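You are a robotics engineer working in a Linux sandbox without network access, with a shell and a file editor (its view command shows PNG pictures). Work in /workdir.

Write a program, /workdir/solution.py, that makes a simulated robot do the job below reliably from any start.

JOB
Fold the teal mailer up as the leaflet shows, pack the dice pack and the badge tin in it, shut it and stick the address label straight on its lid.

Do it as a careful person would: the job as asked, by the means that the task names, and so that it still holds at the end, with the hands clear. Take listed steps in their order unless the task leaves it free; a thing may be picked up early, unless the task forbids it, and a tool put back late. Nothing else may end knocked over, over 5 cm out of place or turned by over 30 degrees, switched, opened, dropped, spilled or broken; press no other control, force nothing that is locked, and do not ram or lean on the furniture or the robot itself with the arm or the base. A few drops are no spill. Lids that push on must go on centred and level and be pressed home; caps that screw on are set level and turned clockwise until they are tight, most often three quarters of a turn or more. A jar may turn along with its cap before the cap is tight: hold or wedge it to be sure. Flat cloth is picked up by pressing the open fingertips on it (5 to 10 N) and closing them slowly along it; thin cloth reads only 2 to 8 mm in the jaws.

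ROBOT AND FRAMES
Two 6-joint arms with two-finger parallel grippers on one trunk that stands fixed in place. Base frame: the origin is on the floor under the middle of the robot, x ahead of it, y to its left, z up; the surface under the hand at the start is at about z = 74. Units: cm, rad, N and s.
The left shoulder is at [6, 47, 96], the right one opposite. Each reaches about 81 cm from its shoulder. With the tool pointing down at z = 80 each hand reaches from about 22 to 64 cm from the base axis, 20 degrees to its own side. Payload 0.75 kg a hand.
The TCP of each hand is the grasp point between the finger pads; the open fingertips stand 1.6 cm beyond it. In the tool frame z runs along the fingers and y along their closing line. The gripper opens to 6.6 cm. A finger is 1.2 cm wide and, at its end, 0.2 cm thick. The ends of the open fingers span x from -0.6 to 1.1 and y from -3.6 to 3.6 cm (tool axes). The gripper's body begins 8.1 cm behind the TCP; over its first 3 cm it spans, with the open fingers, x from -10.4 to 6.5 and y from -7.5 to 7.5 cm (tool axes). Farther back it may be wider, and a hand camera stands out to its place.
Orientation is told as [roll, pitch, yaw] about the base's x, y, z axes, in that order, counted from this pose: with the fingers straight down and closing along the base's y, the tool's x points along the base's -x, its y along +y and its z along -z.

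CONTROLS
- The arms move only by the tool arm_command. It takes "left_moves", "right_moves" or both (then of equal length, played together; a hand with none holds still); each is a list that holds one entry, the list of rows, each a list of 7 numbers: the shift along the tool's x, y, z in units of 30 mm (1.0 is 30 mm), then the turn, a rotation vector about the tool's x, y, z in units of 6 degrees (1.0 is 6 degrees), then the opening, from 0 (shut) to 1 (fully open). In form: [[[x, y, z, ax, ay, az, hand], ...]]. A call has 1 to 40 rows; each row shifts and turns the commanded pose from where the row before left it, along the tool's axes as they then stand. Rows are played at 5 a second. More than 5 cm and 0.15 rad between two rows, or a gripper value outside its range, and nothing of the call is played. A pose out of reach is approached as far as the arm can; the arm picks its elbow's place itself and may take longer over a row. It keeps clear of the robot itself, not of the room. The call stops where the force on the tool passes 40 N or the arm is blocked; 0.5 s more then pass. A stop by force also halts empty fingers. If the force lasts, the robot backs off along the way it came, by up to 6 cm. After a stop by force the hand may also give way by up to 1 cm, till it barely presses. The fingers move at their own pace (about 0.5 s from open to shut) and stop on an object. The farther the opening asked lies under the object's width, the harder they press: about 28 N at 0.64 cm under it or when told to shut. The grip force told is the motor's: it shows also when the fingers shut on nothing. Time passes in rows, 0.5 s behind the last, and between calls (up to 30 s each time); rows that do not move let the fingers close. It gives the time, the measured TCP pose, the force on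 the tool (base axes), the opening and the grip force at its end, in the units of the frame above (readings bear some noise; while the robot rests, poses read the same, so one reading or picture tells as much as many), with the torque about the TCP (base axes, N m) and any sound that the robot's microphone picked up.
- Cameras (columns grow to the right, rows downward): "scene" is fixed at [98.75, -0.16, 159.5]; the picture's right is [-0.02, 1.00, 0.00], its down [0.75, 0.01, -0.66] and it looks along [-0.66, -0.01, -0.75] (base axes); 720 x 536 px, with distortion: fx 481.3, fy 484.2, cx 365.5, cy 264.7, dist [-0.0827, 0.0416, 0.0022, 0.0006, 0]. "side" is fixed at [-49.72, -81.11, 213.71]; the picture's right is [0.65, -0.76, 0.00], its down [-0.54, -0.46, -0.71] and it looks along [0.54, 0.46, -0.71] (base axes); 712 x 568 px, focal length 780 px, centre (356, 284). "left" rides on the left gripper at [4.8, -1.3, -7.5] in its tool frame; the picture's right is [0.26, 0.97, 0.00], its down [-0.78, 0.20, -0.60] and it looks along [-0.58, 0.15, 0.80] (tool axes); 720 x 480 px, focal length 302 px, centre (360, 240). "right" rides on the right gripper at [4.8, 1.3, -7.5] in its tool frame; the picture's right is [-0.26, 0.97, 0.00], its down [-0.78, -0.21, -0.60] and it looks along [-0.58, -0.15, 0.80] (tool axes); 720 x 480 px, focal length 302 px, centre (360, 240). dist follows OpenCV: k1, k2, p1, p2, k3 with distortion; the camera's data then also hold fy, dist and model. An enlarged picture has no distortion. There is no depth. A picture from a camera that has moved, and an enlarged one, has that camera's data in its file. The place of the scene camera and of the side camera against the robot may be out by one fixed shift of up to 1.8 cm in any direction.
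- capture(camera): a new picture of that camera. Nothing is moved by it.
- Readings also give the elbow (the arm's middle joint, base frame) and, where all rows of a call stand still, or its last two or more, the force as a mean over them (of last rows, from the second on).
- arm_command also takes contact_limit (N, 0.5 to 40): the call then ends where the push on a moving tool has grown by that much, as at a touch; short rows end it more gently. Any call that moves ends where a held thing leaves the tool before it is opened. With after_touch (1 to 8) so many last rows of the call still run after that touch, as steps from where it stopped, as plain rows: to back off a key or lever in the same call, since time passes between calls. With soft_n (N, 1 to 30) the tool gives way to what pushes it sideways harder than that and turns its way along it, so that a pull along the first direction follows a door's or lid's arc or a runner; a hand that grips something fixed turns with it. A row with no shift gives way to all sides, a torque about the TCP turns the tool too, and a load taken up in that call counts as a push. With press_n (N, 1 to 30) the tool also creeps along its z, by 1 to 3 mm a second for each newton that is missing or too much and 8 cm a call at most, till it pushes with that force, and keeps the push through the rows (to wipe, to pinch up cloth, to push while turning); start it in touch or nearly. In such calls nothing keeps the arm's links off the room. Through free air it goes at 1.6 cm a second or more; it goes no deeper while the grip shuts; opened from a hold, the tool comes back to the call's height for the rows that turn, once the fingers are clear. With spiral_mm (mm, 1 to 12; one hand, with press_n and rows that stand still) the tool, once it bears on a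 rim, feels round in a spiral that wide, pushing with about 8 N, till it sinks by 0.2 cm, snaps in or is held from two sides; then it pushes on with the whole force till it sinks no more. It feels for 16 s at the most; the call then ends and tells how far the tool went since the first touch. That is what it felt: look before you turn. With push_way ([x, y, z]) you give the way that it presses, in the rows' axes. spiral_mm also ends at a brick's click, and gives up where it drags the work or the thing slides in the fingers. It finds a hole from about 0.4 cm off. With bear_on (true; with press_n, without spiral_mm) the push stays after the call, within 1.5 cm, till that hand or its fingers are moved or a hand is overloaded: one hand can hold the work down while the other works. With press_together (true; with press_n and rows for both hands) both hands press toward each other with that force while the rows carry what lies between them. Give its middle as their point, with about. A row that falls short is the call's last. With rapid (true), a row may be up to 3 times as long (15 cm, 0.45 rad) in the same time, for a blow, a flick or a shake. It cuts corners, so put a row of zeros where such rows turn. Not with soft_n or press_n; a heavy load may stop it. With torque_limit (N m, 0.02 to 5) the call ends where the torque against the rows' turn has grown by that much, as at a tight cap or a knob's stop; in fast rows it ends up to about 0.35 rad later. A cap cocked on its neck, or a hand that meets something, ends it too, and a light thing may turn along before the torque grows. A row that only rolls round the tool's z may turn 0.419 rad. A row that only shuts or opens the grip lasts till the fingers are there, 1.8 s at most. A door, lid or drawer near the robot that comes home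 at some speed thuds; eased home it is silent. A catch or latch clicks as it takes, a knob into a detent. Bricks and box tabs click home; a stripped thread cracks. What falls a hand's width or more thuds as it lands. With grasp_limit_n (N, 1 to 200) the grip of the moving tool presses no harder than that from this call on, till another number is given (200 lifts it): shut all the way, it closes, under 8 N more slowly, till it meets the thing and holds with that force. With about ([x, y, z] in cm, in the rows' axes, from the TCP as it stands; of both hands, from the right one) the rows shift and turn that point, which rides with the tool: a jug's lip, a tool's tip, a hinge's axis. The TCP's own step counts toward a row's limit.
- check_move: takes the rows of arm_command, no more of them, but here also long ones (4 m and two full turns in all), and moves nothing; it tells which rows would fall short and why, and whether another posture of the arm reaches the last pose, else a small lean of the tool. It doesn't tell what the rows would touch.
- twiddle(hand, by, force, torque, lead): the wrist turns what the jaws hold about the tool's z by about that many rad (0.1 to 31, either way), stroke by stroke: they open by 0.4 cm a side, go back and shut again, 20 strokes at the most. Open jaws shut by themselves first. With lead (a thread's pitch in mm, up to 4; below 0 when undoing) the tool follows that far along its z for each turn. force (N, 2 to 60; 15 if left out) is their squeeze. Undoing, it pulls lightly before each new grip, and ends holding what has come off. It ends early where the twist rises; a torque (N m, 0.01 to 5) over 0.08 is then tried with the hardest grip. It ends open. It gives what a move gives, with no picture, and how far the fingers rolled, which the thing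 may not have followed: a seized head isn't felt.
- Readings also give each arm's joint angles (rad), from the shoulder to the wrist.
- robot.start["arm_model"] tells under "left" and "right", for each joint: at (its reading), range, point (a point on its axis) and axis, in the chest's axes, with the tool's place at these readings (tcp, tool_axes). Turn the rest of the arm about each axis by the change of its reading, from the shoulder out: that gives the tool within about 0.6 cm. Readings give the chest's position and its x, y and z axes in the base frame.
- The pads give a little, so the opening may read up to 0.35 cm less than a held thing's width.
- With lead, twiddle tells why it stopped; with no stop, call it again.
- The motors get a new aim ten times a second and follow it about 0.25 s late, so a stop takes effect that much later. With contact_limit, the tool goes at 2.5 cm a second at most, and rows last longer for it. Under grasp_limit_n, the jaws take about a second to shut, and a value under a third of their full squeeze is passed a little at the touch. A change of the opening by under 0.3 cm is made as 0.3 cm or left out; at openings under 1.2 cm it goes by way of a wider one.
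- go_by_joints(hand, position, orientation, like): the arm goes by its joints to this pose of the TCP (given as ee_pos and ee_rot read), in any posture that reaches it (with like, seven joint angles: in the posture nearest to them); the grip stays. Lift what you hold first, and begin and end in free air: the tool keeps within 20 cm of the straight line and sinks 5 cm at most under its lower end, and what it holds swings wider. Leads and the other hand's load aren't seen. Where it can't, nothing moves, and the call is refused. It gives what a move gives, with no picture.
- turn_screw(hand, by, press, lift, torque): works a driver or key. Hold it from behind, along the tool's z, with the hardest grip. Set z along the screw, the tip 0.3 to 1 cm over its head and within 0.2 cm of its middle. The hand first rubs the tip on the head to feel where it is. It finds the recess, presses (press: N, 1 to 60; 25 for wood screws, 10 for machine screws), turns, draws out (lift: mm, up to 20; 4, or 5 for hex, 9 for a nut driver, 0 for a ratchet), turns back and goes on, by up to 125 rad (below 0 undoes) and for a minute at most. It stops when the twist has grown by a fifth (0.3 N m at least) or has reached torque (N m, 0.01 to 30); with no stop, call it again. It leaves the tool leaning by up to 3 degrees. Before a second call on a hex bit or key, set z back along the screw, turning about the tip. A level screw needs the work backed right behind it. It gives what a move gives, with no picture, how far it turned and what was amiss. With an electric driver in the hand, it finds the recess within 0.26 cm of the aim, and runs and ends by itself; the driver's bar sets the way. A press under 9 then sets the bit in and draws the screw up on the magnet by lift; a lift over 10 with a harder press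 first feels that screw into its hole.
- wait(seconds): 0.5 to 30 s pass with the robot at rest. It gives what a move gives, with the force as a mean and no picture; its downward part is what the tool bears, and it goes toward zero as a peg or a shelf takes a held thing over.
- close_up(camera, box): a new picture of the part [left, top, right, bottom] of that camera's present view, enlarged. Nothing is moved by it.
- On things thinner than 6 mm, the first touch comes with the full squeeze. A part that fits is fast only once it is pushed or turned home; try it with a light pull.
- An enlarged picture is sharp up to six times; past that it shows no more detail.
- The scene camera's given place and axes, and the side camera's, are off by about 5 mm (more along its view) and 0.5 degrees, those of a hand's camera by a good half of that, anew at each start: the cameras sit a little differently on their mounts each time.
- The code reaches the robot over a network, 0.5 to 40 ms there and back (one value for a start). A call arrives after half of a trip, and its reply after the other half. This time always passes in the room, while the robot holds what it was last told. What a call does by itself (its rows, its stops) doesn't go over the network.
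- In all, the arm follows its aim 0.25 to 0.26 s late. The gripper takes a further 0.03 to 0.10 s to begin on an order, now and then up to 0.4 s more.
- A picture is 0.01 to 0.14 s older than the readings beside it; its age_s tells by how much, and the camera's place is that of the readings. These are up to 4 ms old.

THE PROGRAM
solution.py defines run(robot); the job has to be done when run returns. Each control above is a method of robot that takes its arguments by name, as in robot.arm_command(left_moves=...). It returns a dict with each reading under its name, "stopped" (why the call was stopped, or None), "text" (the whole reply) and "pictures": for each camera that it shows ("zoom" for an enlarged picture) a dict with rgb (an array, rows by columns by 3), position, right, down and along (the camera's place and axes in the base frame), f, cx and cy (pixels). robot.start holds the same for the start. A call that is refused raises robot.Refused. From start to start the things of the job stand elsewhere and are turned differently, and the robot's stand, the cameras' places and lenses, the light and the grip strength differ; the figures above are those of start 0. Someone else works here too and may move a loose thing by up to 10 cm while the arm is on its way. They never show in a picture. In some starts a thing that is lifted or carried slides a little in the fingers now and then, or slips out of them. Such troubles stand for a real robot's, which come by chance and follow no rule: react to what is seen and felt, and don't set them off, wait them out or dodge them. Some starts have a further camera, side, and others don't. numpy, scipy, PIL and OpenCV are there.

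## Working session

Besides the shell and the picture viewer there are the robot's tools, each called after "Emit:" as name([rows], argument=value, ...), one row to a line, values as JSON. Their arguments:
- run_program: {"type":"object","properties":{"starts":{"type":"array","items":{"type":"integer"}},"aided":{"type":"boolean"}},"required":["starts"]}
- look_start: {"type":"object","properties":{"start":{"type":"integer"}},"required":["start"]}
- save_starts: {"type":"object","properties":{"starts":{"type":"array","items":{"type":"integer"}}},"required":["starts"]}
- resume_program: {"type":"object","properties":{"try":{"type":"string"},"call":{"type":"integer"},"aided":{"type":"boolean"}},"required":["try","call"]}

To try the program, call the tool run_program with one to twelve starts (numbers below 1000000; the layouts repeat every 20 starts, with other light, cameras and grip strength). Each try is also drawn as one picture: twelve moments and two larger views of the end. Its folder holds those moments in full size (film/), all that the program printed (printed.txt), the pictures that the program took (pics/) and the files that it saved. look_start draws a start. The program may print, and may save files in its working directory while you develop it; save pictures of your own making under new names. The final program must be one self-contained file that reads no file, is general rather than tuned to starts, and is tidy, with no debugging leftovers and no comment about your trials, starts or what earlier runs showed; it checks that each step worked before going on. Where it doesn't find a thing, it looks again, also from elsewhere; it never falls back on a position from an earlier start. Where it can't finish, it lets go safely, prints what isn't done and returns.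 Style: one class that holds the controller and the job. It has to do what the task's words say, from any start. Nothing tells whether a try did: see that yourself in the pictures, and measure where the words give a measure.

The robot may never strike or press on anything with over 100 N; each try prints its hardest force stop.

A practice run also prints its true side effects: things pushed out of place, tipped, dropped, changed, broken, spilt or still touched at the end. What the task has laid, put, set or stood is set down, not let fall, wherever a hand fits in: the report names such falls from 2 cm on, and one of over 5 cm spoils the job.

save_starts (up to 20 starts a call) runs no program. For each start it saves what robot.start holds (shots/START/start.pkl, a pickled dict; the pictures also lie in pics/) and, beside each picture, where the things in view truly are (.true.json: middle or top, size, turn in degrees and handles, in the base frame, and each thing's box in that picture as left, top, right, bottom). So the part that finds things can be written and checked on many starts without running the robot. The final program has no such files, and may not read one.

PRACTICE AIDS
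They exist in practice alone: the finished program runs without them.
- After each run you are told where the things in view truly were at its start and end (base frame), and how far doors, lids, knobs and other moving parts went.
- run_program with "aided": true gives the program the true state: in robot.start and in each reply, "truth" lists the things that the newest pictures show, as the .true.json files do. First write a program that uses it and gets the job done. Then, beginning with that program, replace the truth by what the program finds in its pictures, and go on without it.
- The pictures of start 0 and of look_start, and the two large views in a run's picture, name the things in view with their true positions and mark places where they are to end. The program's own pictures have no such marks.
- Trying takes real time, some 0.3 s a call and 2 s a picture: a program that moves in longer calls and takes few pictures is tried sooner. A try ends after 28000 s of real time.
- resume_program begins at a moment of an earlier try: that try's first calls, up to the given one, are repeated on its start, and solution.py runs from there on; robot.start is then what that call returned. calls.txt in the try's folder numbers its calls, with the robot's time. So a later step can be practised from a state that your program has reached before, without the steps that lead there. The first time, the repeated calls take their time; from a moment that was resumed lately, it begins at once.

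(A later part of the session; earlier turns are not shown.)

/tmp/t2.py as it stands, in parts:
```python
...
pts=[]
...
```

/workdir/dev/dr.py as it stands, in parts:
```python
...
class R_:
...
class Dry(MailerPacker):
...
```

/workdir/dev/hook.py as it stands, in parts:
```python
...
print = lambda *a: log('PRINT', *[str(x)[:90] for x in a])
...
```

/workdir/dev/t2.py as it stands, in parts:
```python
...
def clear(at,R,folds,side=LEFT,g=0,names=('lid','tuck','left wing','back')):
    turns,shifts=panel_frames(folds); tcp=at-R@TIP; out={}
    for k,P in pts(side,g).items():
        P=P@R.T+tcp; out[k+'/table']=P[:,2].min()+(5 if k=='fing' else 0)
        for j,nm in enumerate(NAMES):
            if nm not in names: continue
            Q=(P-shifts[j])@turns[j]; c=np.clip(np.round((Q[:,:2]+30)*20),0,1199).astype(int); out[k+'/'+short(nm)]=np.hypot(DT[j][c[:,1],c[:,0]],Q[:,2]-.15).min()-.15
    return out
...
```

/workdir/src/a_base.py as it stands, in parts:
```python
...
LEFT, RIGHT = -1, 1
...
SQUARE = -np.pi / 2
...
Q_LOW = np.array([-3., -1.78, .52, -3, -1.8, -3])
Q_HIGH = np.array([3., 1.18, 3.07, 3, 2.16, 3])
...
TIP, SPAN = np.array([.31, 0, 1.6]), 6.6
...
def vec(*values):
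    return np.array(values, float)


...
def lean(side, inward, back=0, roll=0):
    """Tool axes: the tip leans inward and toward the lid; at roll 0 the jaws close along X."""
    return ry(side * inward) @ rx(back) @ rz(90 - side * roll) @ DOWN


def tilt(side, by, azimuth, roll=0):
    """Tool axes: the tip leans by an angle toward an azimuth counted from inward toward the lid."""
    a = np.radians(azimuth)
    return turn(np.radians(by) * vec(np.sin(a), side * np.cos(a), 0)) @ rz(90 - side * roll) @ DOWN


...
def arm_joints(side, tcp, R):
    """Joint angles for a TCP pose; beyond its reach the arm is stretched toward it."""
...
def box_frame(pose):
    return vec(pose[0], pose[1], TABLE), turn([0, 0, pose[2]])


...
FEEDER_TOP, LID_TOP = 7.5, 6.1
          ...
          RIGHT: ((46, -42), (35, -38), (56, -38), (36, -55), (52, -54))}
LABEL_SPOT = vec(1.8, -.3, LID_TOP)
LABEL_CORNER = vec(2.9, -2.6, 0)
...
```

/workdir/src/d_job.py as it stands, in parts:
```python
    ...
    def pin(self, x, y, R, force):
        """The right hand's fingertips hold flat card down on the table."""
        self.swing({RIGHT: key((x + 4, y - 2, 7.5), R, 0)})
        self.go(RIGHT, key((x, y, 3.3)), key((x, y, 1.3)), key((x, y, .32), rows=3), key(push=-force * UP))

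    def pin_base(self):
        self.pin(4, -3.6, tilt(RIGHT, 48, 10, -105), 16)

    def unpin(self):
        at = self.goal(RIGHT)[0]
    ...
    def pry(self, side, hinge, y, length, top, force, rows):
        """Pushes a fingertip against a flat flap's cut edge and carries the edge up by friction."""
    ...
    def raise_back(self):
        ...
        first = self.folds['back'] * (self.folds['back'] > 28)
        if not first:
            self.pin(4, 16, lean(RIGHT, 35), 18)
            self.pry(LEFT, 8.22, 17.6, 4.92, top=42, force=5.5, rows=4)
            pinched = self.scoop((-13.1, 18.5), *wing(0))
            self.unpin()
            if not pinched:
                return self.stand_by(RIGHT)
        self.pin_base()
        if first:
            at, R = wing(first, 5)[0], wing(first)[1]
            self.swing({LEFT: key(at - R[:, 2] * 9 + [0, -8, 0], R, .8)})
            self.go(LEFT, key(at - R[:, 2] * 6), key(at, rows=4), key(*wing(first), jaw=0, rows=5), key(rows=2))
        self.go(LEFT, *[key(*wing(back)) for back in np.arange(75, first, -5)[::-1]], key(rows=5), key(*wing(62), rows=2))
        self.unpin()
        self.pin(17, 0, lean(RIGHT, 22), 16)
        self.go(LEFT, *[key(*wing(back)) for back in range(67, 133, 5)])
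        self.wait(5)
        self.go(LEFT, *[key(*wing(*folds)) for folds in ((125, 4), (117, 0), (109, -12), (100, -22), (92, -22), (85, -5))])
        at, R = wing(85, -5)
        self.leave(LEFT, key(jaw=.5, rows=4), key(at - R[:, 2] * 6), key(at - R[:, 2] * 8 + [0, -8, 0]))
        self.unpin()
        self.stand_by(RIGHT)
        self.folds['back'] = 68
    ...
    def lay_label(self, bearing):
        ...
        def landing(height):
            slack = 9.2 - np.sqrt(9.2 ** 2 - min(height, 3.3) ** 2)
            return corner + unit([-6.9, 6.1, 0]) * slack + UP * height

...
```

```bash
cd /workdir; cat dev/t2.py; cat dev/t3.py | head -60; cat dev/s; cat dev/l; cat dev/rd
```

```text
import sys; sys.argv=['x','99']
src=open('/workdir/dev/dr.py').read().split("for i in (range(20)")[0]; exec(src)
def clear(at,R,folds,side=LEFT,g=0,names=('lid','tuck','left wing','back')):
    turns,shifts=panel_frames(folds); tcp=at-R@TIP; out={}
    for k,P in pts(side,g).items():
        P=P@R.T+tcp; out[k+'/table']=P[:,2].min()+(5 if k=='fing' else 0)
        for j,nm in enumerate(NAMES):
            if nm not in names: continue
            Q=(P-shifts[j])@turns[j]; c=np.clip(np.round((Q[:,:2]+30)*20),0,1199).astype(int); out[k+'/'+short(nm)]=np.hypot(DT[j][c[:,1],c[:,0]],Q[:,2]-.15).min()-.15
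    return out
if __name__=='__main__':
  side=LEFT; end=1; name='left back ear'
  for back in (84,96):
    folds={'back':back,'front':90}
    for angle,off in [(-38,1.3),(-20,.9)]+[(a,.5) for a in np.linspace(0,158,9)]:
        height = np.interp(angle, [90, 152], [1.9, 1.4])
        at, Q = on_panel({**folds, name: angle}, name, side * 12.3, end * (5.25 + height), -off)
        R=tilt(side,48,np.interp(angle,[-10,70],[-10,15]),0)
        print(back,int(angle),at.round(1),{k:round(float(v),1) for k,v in clear(at,R,folds).items() if v<1.6})
exec(open('/workdir/dev/t2.py').read().split("if __name__")[0])
import itertools
side=LEFT; end=1; name='left back ear'
d=Dry(R_()); 
def room(side,at,R,place):
    d.box=vec(*place,SQUARE); o,B=box_frame(d.box); q=arm_joints(side,o+B@(at-R@TIP),B@R)
    return -1 if q is None else min((q-Q_LOW).min(),(Q_HIGH-q).min(),q[4]-.2,q[2]-.5)
for by,az,roll,r,h in ((51,20,8,3.2,0),(51,20,14,3.2,0),(52,25,15,3.2,.1),(52,17,10,3.2,.1)):
  print(by,az,roll,r,h); R=tilt(side,by,az,roll)
  for angle,off in [(105,.5),(130,.5),(155,.5)]:
        m={}
        for back in (80,88,96):
            folds={'back':back,'front':90,'left front ear':95}
            height = np.interp(angle, [90, 152], [1.9, 1.4])+h
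            at, Q = on_panel({**folds, name: angle}, name, side * (9+r), end * (5.25 + height), -off)
            for k,v in clear(at,R,folds,names=('lid','left wing','left front ear','front')).items(): m[k]=min(v,m.get(k,9))
        print('   ',angle,'%.2f %.2f'%(room(LEFT,at,R,(42.5,1)),room(RIGHT,at*[-1,1,1],tilt(RIGHT,by,az,roll),(39,9))),*['%s=%.1f'%kv for kv in m.items() if kv[1]<2])
#!/usr/bin/env python3
# s first [last] : one line per run + troubles
import sys,glob,re
a=int(sys.argv[1]); b=int(sys.argv[2]) if len(sys.argv)>2 else 9999
for d in sorted(glob.glob('/workdir/runs/*')):
    n=int(d.split('/')[-1].split('_')[0])
    if not a<=n<=b: continue
    try: L=open(d+'/log.txt').read().split('\n')
    except OSError: print(d,'no log'); continue
    st=None; cnt={}; tr=[]
    for l in L:
        if l.startswith('== '): st=l.split()[1]; cnt[st]=0
        elif '|' in l and st: cnt[st]+=1
        if ('STOP' in l and 'held thing' not in l) or l.startswith('EXC') or 'Error' in l or 'heard' in l or (l.startswith('PRINT') and 'arm stopped' not in l and 'is folded' not in l): tr.append(f'[{st}] '+re.sub(r'the force on the tool passed its limit at|\(the r.*? |PRINT |Trying again: ','',l)[-110:])
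    print(d.split('/')[-1],'OK' if any('is folded' in l for l in L) else 'FAIL',' '.join(f'{k}:{v}' for k,v in cnt.items()),L[-2],[l for l in L if 'label off' in l][-1:])
    for t in tr: print('     ',t)
#!/bin/bash
# l [run [firststage [laststage]]]
if [ -z "$1" ] || [ "$1" = . ]; then d=$(ls -d /workdir/runs/* | tail -1); else d=$(ls -d /workdir/runs/$1*); fi
echo $d; awk -v a=${2:-0} -v b=${3:-${2:-99}} '/^== /{s=$2} s>=a && s<=b' $d/log.txt | cut -c1-220; grep -A30 Traceback $d/printed.txt | tail -8
#!/usr/bin/env python3
# rd run a b : readings
import pickle,numpy as np,sys,glob
d=sorted(glob.glob('/workdir/runs/*'))[-1] if sys.argv[1]=='.' else glob.glob(f'/workdir/runs/{sys.argv[1]}*')[0]
f=lambda v,p=1:' '.join('%.*f'%(p,x) for x in np.ravel(v))
for x in pickle.load(open(d+'/rec.pkl','rb'))['rec']:
    if int(sys.argv[2])<=x['n']<=int(sys.argv[3]) and x['name']!='capture':
        print(x['n'],x['where'].split('<')[0][:11],round(x['t']),*[f"| {'LR'[i]} w{x['w'][i]:.2f} F {f(x['F'][i],0)} @ {f(x['tip'][i])} e {f(x['tip'][i]-x['goal'][i])}" for i in (0,1) if len(sys.argv)<5 or 'LR'[i] in sys.argv[4]])
```

```bash
cd /workdir; cat > dev/t4.py <<'EOF'
exec(open('/workdir/dev/t2.py').read().split("if __name__")[0])
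d=Dry(R_()); 
def room(side,at,R,place,yaw=0):
    d.box=vec(*place,SQUARE+np.radians(yaw)); o,B=box_frame(d.box); q=arm_joints(side,o+B@(at-R@TIP),B@R)
    P=np.vstack(list(pts(side,0).values()))@R.T+at-R@TIP; X=P@B.T+o
    return min((q-Q_LOW).min(),(Q_HIGH-q).min(),q[4]-.2), np.hypot(np.maximum(X[:,0]-18,0),np.maximum(X[:,2]-83.3,0)).min()
res=[]
for x,y in((4,-3.6),(5,-3),(4,-2.5),(6.5,-2.5)):
  for by in(30,36,42,48):
    for az in(-10,0,10,20):
      for roll in(-105,-90,-75,90):
        R=tilt(RIGHT,by,az,roll); at=vec(x,y,.3)
        rr=[room(RIGHT,at+s,R,p,yw) for s in(0,vec(4,-2,7.2)) for p,yw in(((31,2),5),((31,2),-5),((42,1),0))]
        m={}
        for back in(50,65,77):
            for k,v in clear(at,R,{'back':back,'lid':0},RIGHT,names=('lid','tuck','right wing','back','right back ear')).items(): m[k]=min(v,m.get(k,9))
        k=min(m,key=m.get)
        res.append((min(min(r[0] for r in rr)*8,min(r[1] for r in rr),m[k]),x,y,by,az,roll,round(min(r[0] for r in rr),2),round(min(r[1] for r in rr),1),k,round(m[k],1)))
for r in sorted(res,reverse=True)[:25]: print(*np.round(r[:1],1),*r[1:])
EOF
python3 dev/t4.py
```

```text
1.7 4 -3.6 42 -10 -105 0.25 1.9 rail/rw 1.7
1.6 4 -2.5 48 0 -75 0.25 1.8 rail/rbe 1.6
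1.6 6.5 -2.5 48 0 -90 0.26 1.6 cam/table 1.7
1.6 4 -3.6 42 -10 -90 0.25 2.0 rail/rbe 1.6
1.6 6.5 -2.5 48 0 -75 0.29 1.6 cam/table 1.8
1.5 5 -3 30 -10 -90 0.19 2.4 rail/rw 1.6
1.5 4 -3.6 36 -10 -75 0.19 2.0 rail/rw 1.7
1.5 5 -3 30 -10 -105 0.19 2.3 rail/rw 1.6
1.5 4 -3.6 30 -10 -75 0.19 2.0 rail/rw 2.0
1.5 4 -3.6 36 -10 -90 0.19 2.0 rail/rbe 1.9
1.5 4 -3.6 42 -10 -75 0.26 2.1 rail/rw 1.5
1.5 4 -3.6 36 -10 90 0.19 1.9 big/table 1.7
1.5 4 -3.6 30 -10 -90 0.19 1.9 rail/rw 2.2
1.5 4 -3.6 36 -10 -105 0.19 1.8 rail/rw 1.9
1.5 4 -2.5 48 0 -90 0.25 1.8 rail/rbe 1.5
1.5 4 -3.6 30 -10 -105 0.19 1.8 rail/lid 2.2
1.5 5 -3 30 -10 90 0.18 2.3 rail/rw 1.6
1.5 5 -3 36 -10 -90 0.2 2.5 rail/rbe 1.5
1.4 4 -3.6 30 -10 90 0.18 1.8 rail/rw 2.2
1.4 5 -3 30 -10 -75 0.19 2.5 rail/rw 1.4
1.4 4 -3.6 48 -10 -105 0.34 2.0 rail/rbe 1.4
1.4 5 -3 36 -10 90 0.2 2.4 rail/rbe 1.4
1.4 5 -3 36 -10 -105 0.2 2.3 rail/rw 1.4
1.3 6.5 -2.5 42 0 -75 0.17 1.7 rail/rw 2.3
1.3 6.5 -2.5 42 0 -90 0.17 1.7 rail/rw 2.2
```

```bash
cd /workdir; python3 - <<'EOF'
import sys; sys.path.insert(0,'dev'); from sub import *
sub("self.pin(4, -3.6, tilt(RIGHT, 48, 10, -105), 16)","self.pin(4, -3.6, tilt(RIGHT, 44, -8, -100), 16)")
EOF
B2=96 LID=6 python3 dev/dr.py 0 1.2 3,4 ignore
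```

```text
0 scoop<raise_back:913 37 lq5room=0.08
0 scoop<raise_back:914 22 l.fing/table=1.0@4 lq5room=0.09
0 pin<pin_base:887 10 r.fing/table=1.0@6
0 unpin<raise_back:894 9 r.fing/table=1.0@0
0 raise_back<next_step:943 14 l.rail/platform=0.9@13
0 pin<pin_base:886 28 r.rail/rw=0.7@27
0 pin<pin_base:887 10 r.rail/rw=-0.1@2 r.rail/lid=-0.1@2 r.fing/table=1.0@6 r.rail/rbe=0.9@9
0 scoop<raise_front:914 22 l.fing/table=1.2@8
0 raise_front<insist:992 12 lq5room=0.06
0 unpin<raise_front:894 9 r.fing/table=1.0@0 r.rail/lid=0.1@0 r.rail/rbe=0.9@2 r.rail/rw=-0.1@0
0 stand_by<raise_front:539 28 r.rail/rw=1.1@0
0 pin<set_front:887 10 r.fing/table=1.1@9
0 set_front<insist:1008 30 l.cam/platform=0.8@8
0 unpin<set_front:894 9 r.fing/table=1.1@2
rows 1043
```

```bash
cd /workdir; python3 - <<'EOF'
import sys; sys.path.insert(0,'dev'); from sub import *
sub('''    def pin_base(self):
        self.pin(4, -3.6, tilt(RIGHT, 44, -8, -100), 16)

''','')
sub('''        self.pin_base()
        if first:''','''        self.pin(4, -3.6, tilt(RIGHT, 42, -10, -100), 16)
        if first:''')
sub('''        self.pin_base()
        self.pry(LEFT, 9,''','''        self.pin(4, -3.6, tilt(RIGHT, 48, 10, -105), 16)
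        self.pry(LEFT, 9,''')
EOF
B2=96 LID=6 python3 dev/dr.py 0 1.0 3,4 ignore; dev/l 065_start0 3; PEEK=raise_back,4,scene dev/mk 3 3 065_start0
```

```text
0 scoop<raise_back:910 37 lq5room=0.08
0 scoop<raise_back:911 22 lq5room=0.09
0 raise_back<next_step:940 14 l.rail/platform=0.9@13
0 pin<raise_front:887 10 r.rail/rw=0.8@2 r.fing/table=0.8@6
0 raise_front<insist:989 12 lq5room=0.06
0 unpin<raise_front:891 9 r.fing/table=0.8@0
0 set_front<insist:1005 30 l.cam/platform=0.8@8
rows 1059
/workdir/runs/065_start0
== 3 folding the back wall @67 t=145 cpu=48
86 raise_back [0.0 0.0 0.3] 366 94 2 | bw 65/-0 l 0/13 lbe -7/0 rbe -4/0
95 drag [0 0 -0.4] 365 93 2 | bw 63/-0 lbe -5/0 rbe -4/0
108 set_back [0 0.0 0.2] 404 82 4 | bw 104/96 lbe -39/-74 rbe -39/-36
065_start0 call 67
```

Emit:
resume_program(try="065_start0", call=67, aided=true)

```text
start 0: the program ran to its end; ended at 308 s after 111 calls; force stops 0; side effects: none; picture: runs/067_start0/film.png
truly, at the start (base frame, cm): teal mailer middle [31.5, -7.6, 74.1], turned -61.0 degrees; dice pack middle [35.1, 44.7, 74.9], turned 44.0 degrees; teal mailer inside top [31.9, -7.4, 74.3], turned -61.0 degrees; badge tin middle [57.7, 34.7, 74.8], turned 121.0 degrees; address label middle [46.2, -41.4, 81.5], turned -125.0 degrees; teal mailer left back ear middle [33.2, 6.3, 74.1], turned to 0.0 degrees (shut 90.0, open 0.0); teal mailer left lid wing middle [41.0, 9.5, 74.1], turned to 0.0 degrees (shut 90.0, open 0.0); teal mailer left inner wall middle [22.4, 8.8, 74.1], turned to 0.0 degrees (shut 90.0, open 0.0); teal mailer left wall top middle [24.0, 6.0, 74.1], turned to 0.0 degrees (shut 90.0, open 0.0); teal mailer back wall middle [38.8, -3.6, 74.1], turned to -0.0 degrees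 (shut 90.0, open 0.0); teal mailer right outer wall middle [37.5, -18.4, 74.1], turned to -0.0 degrees (shut 90.0, open 0.0); teal mailer left outer wall middle [25.6, 3.1, 74.1], turned to -0.0 degrees (shut 90.0, open 0.0); teal mailer front wall middle [24.2, -11.7, 74.1], turned to 0.0 degrees (shut 90.0, open 0.0); teal mailer right back ear middle [44.2, -13.6, 74.1], turned to 0.0 degrees (shut 90.0, open 0.0); teal mailer right front ear middle [29.8, -21.6, 74.1], turned to -0.0 degrees (shut 90.0, open 0.0); teal mailer right wall top middle [39.1, -21.3, 74.1], turned to 0.0 degrees (shut 90.0, open 0.0)
truly, at the end (base frame, cm): teal mailer middle [34.8, 2.2, 74.2], turned -89.0 degrees; dice pack middle [35.1, 44.7, 74.9], turned 44.0 degrees; teal mailer inside top [35.2, 2.2, 74.3], turned -89.0 degrees; badge tin middle [57.7, 34.7, 74.8], turned 121.0 degrees; address label middle [46.2, -41.4, 81.5], turned -125.0 degrees; teal mailer left lid wing middle [38.4, 12.6, 85.2], turned to 2.7 degrees (shut 90.0, open 0.0); teal mailer right lid wing middle [38.8, -8.1, 85.2], turned to 3.6 degrees (shut 90.0, open 0.0); teal mailer tuck flap middle [37.4, 2.2, 92.9], turned to 0.1 degrees (shut 90.0, open 0.0); teal mailer left inner wall middle [34.5, 21.0, 74.2], turned to 0.2 degrees (shut 90.0, open 0.0); teal mailer left wall top middle [34.5, 17.7, 74.2], turned to -0.2 degrees (shut 90.0, open 0.0); teal mailer right inner wall middle [35.1, -16.6, 74.2], turned to 0.3 degrees (shut 90.0, open 0.0); teal mailer left back ear middle [41.2, 13.1, 77.1], turned to -37.7 degrees (shut 90.0, open 0.0); teal mailer left outer wall middle [34.6, 14.5, 74.2], turned to 0.0 degrees (shut 90.0, open 0.0); teal mailer lid middle [38.7, 2.2, 85.2], turned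 to 3.5 degrees (shut 90.0, open 0.0); teal mailer right wall top middle [35.1, -13.4, 74.2], turned to -0.3 degrees (shut 90.0, open 0.0); teal mailer left front ear middle [26.4, 13.4, 74.2], turned to 0.2 degrees (shut 90.0, open 0.0)
truly, parts that move: teal mailer left back ear turns from 90 (shut) to 0 (open) degrees: 0 at the start, -76.1 to 0.3 on the way, -37.7 at the end; teal mailer left lid wing turns from 90 (shut) to 0 (open) degrees: 0 at the start, -20.9 to 39.5 on the way, 2.7 at the end; teal mailer left inner wall turns from 90 (shut) to 0 (open) degrees: 0 at the start, 0 to 0.2 on the way, 0.2 at the end; teal mailer left wall top turns from 90 (shut) to 0 (open) degrees: 0 at the start, -0.2 to 0.7 on the way, -0.2 at the end; teal mailer back wall turns from 90 (shut) to 0 (open) degrees: -0 at the start, -0.1 to 162 on the way, 95.9 at the end; teal mailer right outer wall turns from 90 (shut) to 0 (open) degrees: -0 at the start, -2.9 to 0.2 on the way, 0 at the end; teal mailer left outer wall turns from 90 (shut) to 0 (open) degrees: -0 at the start, -0.1 to 0.4 on the way, 0 at the end; teal mailer front wall turns from 90 (shut) to 0 (open) degrees: 0 at the start, 0 to 1.4 on the way, 1 at the end
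```

```bash
cd /workdir; dev/l
```

```text
/workdir/runs/067_start0
== 3 folding the back wall @67 t=145 cpu=0
71 L [-14.1 17.5 0.3] [-0.1 -0.1 -0.1] 4.60 [-10 7 4]
73 L [-12.9 17.2 0] [0.3 -0.4 0] 4.77 [-13 17 8]
75 L [-12.9 17.2 0] [0.3 -0.4 0] 4.71 [-16 20 15]
77 L [-12.5 17.3 1.6] [0.4 -0.3 -0.2] 4.73 [-1 10 -7] llw=20
79 L [-11.3 16.8 3.4] [1.4 -0.8 0.0] 4.60 [17 -11 -7] llw=18
81 L [-14.6 17.9 5.3] [0.1 0.3 0.3] 4.60 [14 -8 -6]
84 L [-14.5 19.1 0.8] [0.1 0 0.0] 2.58 [-14 5 7]
86 L [-12.7 18.5 0.7] [0.1 0.1 0.2] 2.58 [12 -3 -8]
88 L [-11.5 18.0 1.3] [-0.1 0.1 0] 2.60 [-1 0 -8] llw=25
90 L [-10.8 18.0 2.1] [-0.2 0.0 0.0] 1.63 [6 -1 0] llw=37
92 L [-10.5 18.0 2.4] [0.0 0.0 0.1] 0.19 [2 -1 5] llw=40
94 L [-10.5 18.0 2.4] [0.0 0.0 0.1] 0.19 [2 0 5]
96 R [4.0 16.1 0.5] [0.0 0.1 0.2] 0.00 [-4 -3 3]
98 R [5.5 15.6 4.9] [0.2 0.3 0.2] 0.00 [17 11 -6]
100 R [8.1 14.3 7.6] [0.1 0.3 0.3] 0.00 [15 10 -6]
104 L [-10.9 17.3 4.9] [0.1 0.2 -0.3] 0.19 [19 -6 -14] bw=13 llw=30
106 L [-11.2 15.3 8.1] [0.0 0.3 -0.3] 0.21 [15 -5 -12] bw=31 llw=20 l=4
108 L [-11.4 12.5 10.6] [0 0.5 -0.3] 0.21 [15 -4 -12] bw=50 llw=10
110 L [-11.5 9.6 12.0] [-0.1 0.6 -0.2] 0.21 [14 -3 -11] bw=65
112 L [-11.5 9.6 12.0] [-0.1 0.6 -0.3] 0.21 [11 -2 -11]
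114 L [-11.5 12.0 10.9] [-0.1 0.3 -0.2] 0.21 [-10 2 3] bw=55 l=1
116 R [3.9 -3.5 0.9] [-0.1 0.1 0.1] 0.00 [7 8 -10] bw=48 l=4
118 R [6.5 -4.8 6.0] [-0.1 0.1 0] 0.00 [6 9 -9]
120 R [8.0 -5.6 7.3] [0 0 0] 0.00 [4 7 -8]
124 L [-11.4 8.0 12.5] [0 0.5 -0.1] 0.19 [12 -2 -11] l=7
126 L [-11.4 3.7 12.7] [0 0.6 0.2] 0.19 [9 -4 -10]
128 L [-11.4 -0.1 11.7] [0 0.9 0.6] 0.21 [4 3 11] rlw=-11
130 L [-11.4 -2.1 10.5] [0 0.7 0.7] 0.21 [1 7 11]
133 L [-11.4 0.7 12.1] [0 0.3 0.4] 0.19 [-3 3 -4] llw=1 rlw=8
135 L [-11.3 3.9 12.8] [0 0.3 0.2] 0.19 [-8 5 7] llw=-15 l=4 rlw=21
137 L [-11.2 7.3 12.7] [0 0.3 0.0] 0.19 [-11 3 4] llw=-21 rlw=4
139 L [-11.4 7.9 12.4] [0.0 0.3 -0.1] 0.19 [12 -1 -10] llw=-5
143 R [16.9 0.1 0.9] [-0.1 0.1 0.0] 0.00 [3 3 -10]
145 R [19.6 -1.2 6.1] [0 0.1 0.1] 0.00 [8 7 -7]
147 R [21.0 -2.0 7.4] [0.0 0.0 0.1] 0.00 [7 7 -8]
151 raise_back [0.1 0.1 0.1] 357 94 2 | bw 62/60 l 1/4 lbe -2/0 rbe -2/0
158 drag [0.1 0.0 -0.6] 377 95 2 | bw 59/60 l -0/4 lbe -3/0 rbe -1/0
172 set_back [0.0 0.0 -0.2] 434 93 3 | bw 96/96 l 3/5 lbe -40/-38 rbe -41/-38
PRINT The mailer is folded packed shut and labelled.
END 178 t 307.8
```

```bash
cd /workdir; python3 - <<'EOF'
import sys; sys.path.insert(0,'dev'); from sub import *
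import re
s=open('src/d_job.py').read()
s=s.replace("self.pin(17, 0, lean(RIGHT, 22), 16)","self.pin(17.8, 0, lean(RIGHT, 22), 16)")
open('src/d_job.py','w').write(s)
sub("LABEL_SPOT = vec(1.8, -.3, LID_TOP)","LABEL_SPOT = vec(1.8, -.3, LID_TOP)")
EOF
time B2=96 LID=6 python3 dev/dr.py all 0.6 3 ignore
```

```text
0 scoop<raise_back:910 37 lq5room=0.08
0 scoop<raise_back:911 22 lq5room=0.09
10 pin<set_back:887 10 r.rail/feeder=0.5@6
10 unpin<set_back:891 9 r.rail/feeder=0.5@0
rows 551
real	0m53.276s
user	0m52.915s
sys	0m0.464s
```

```bash
cd /workdir; python3 - <<'EOF'
import sys; sys.path.insert(0,'dev'); from sub import *
sub("slack = 9.2 - np.sqrt(9.2 ** 2 - min(height, 3.3) ** 2)","slack = 9.75 - np.sqrt(9.2 ** 2 - min(height, 3.3) ** 2)")
EOF
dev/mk
```

```text
(no output)
```

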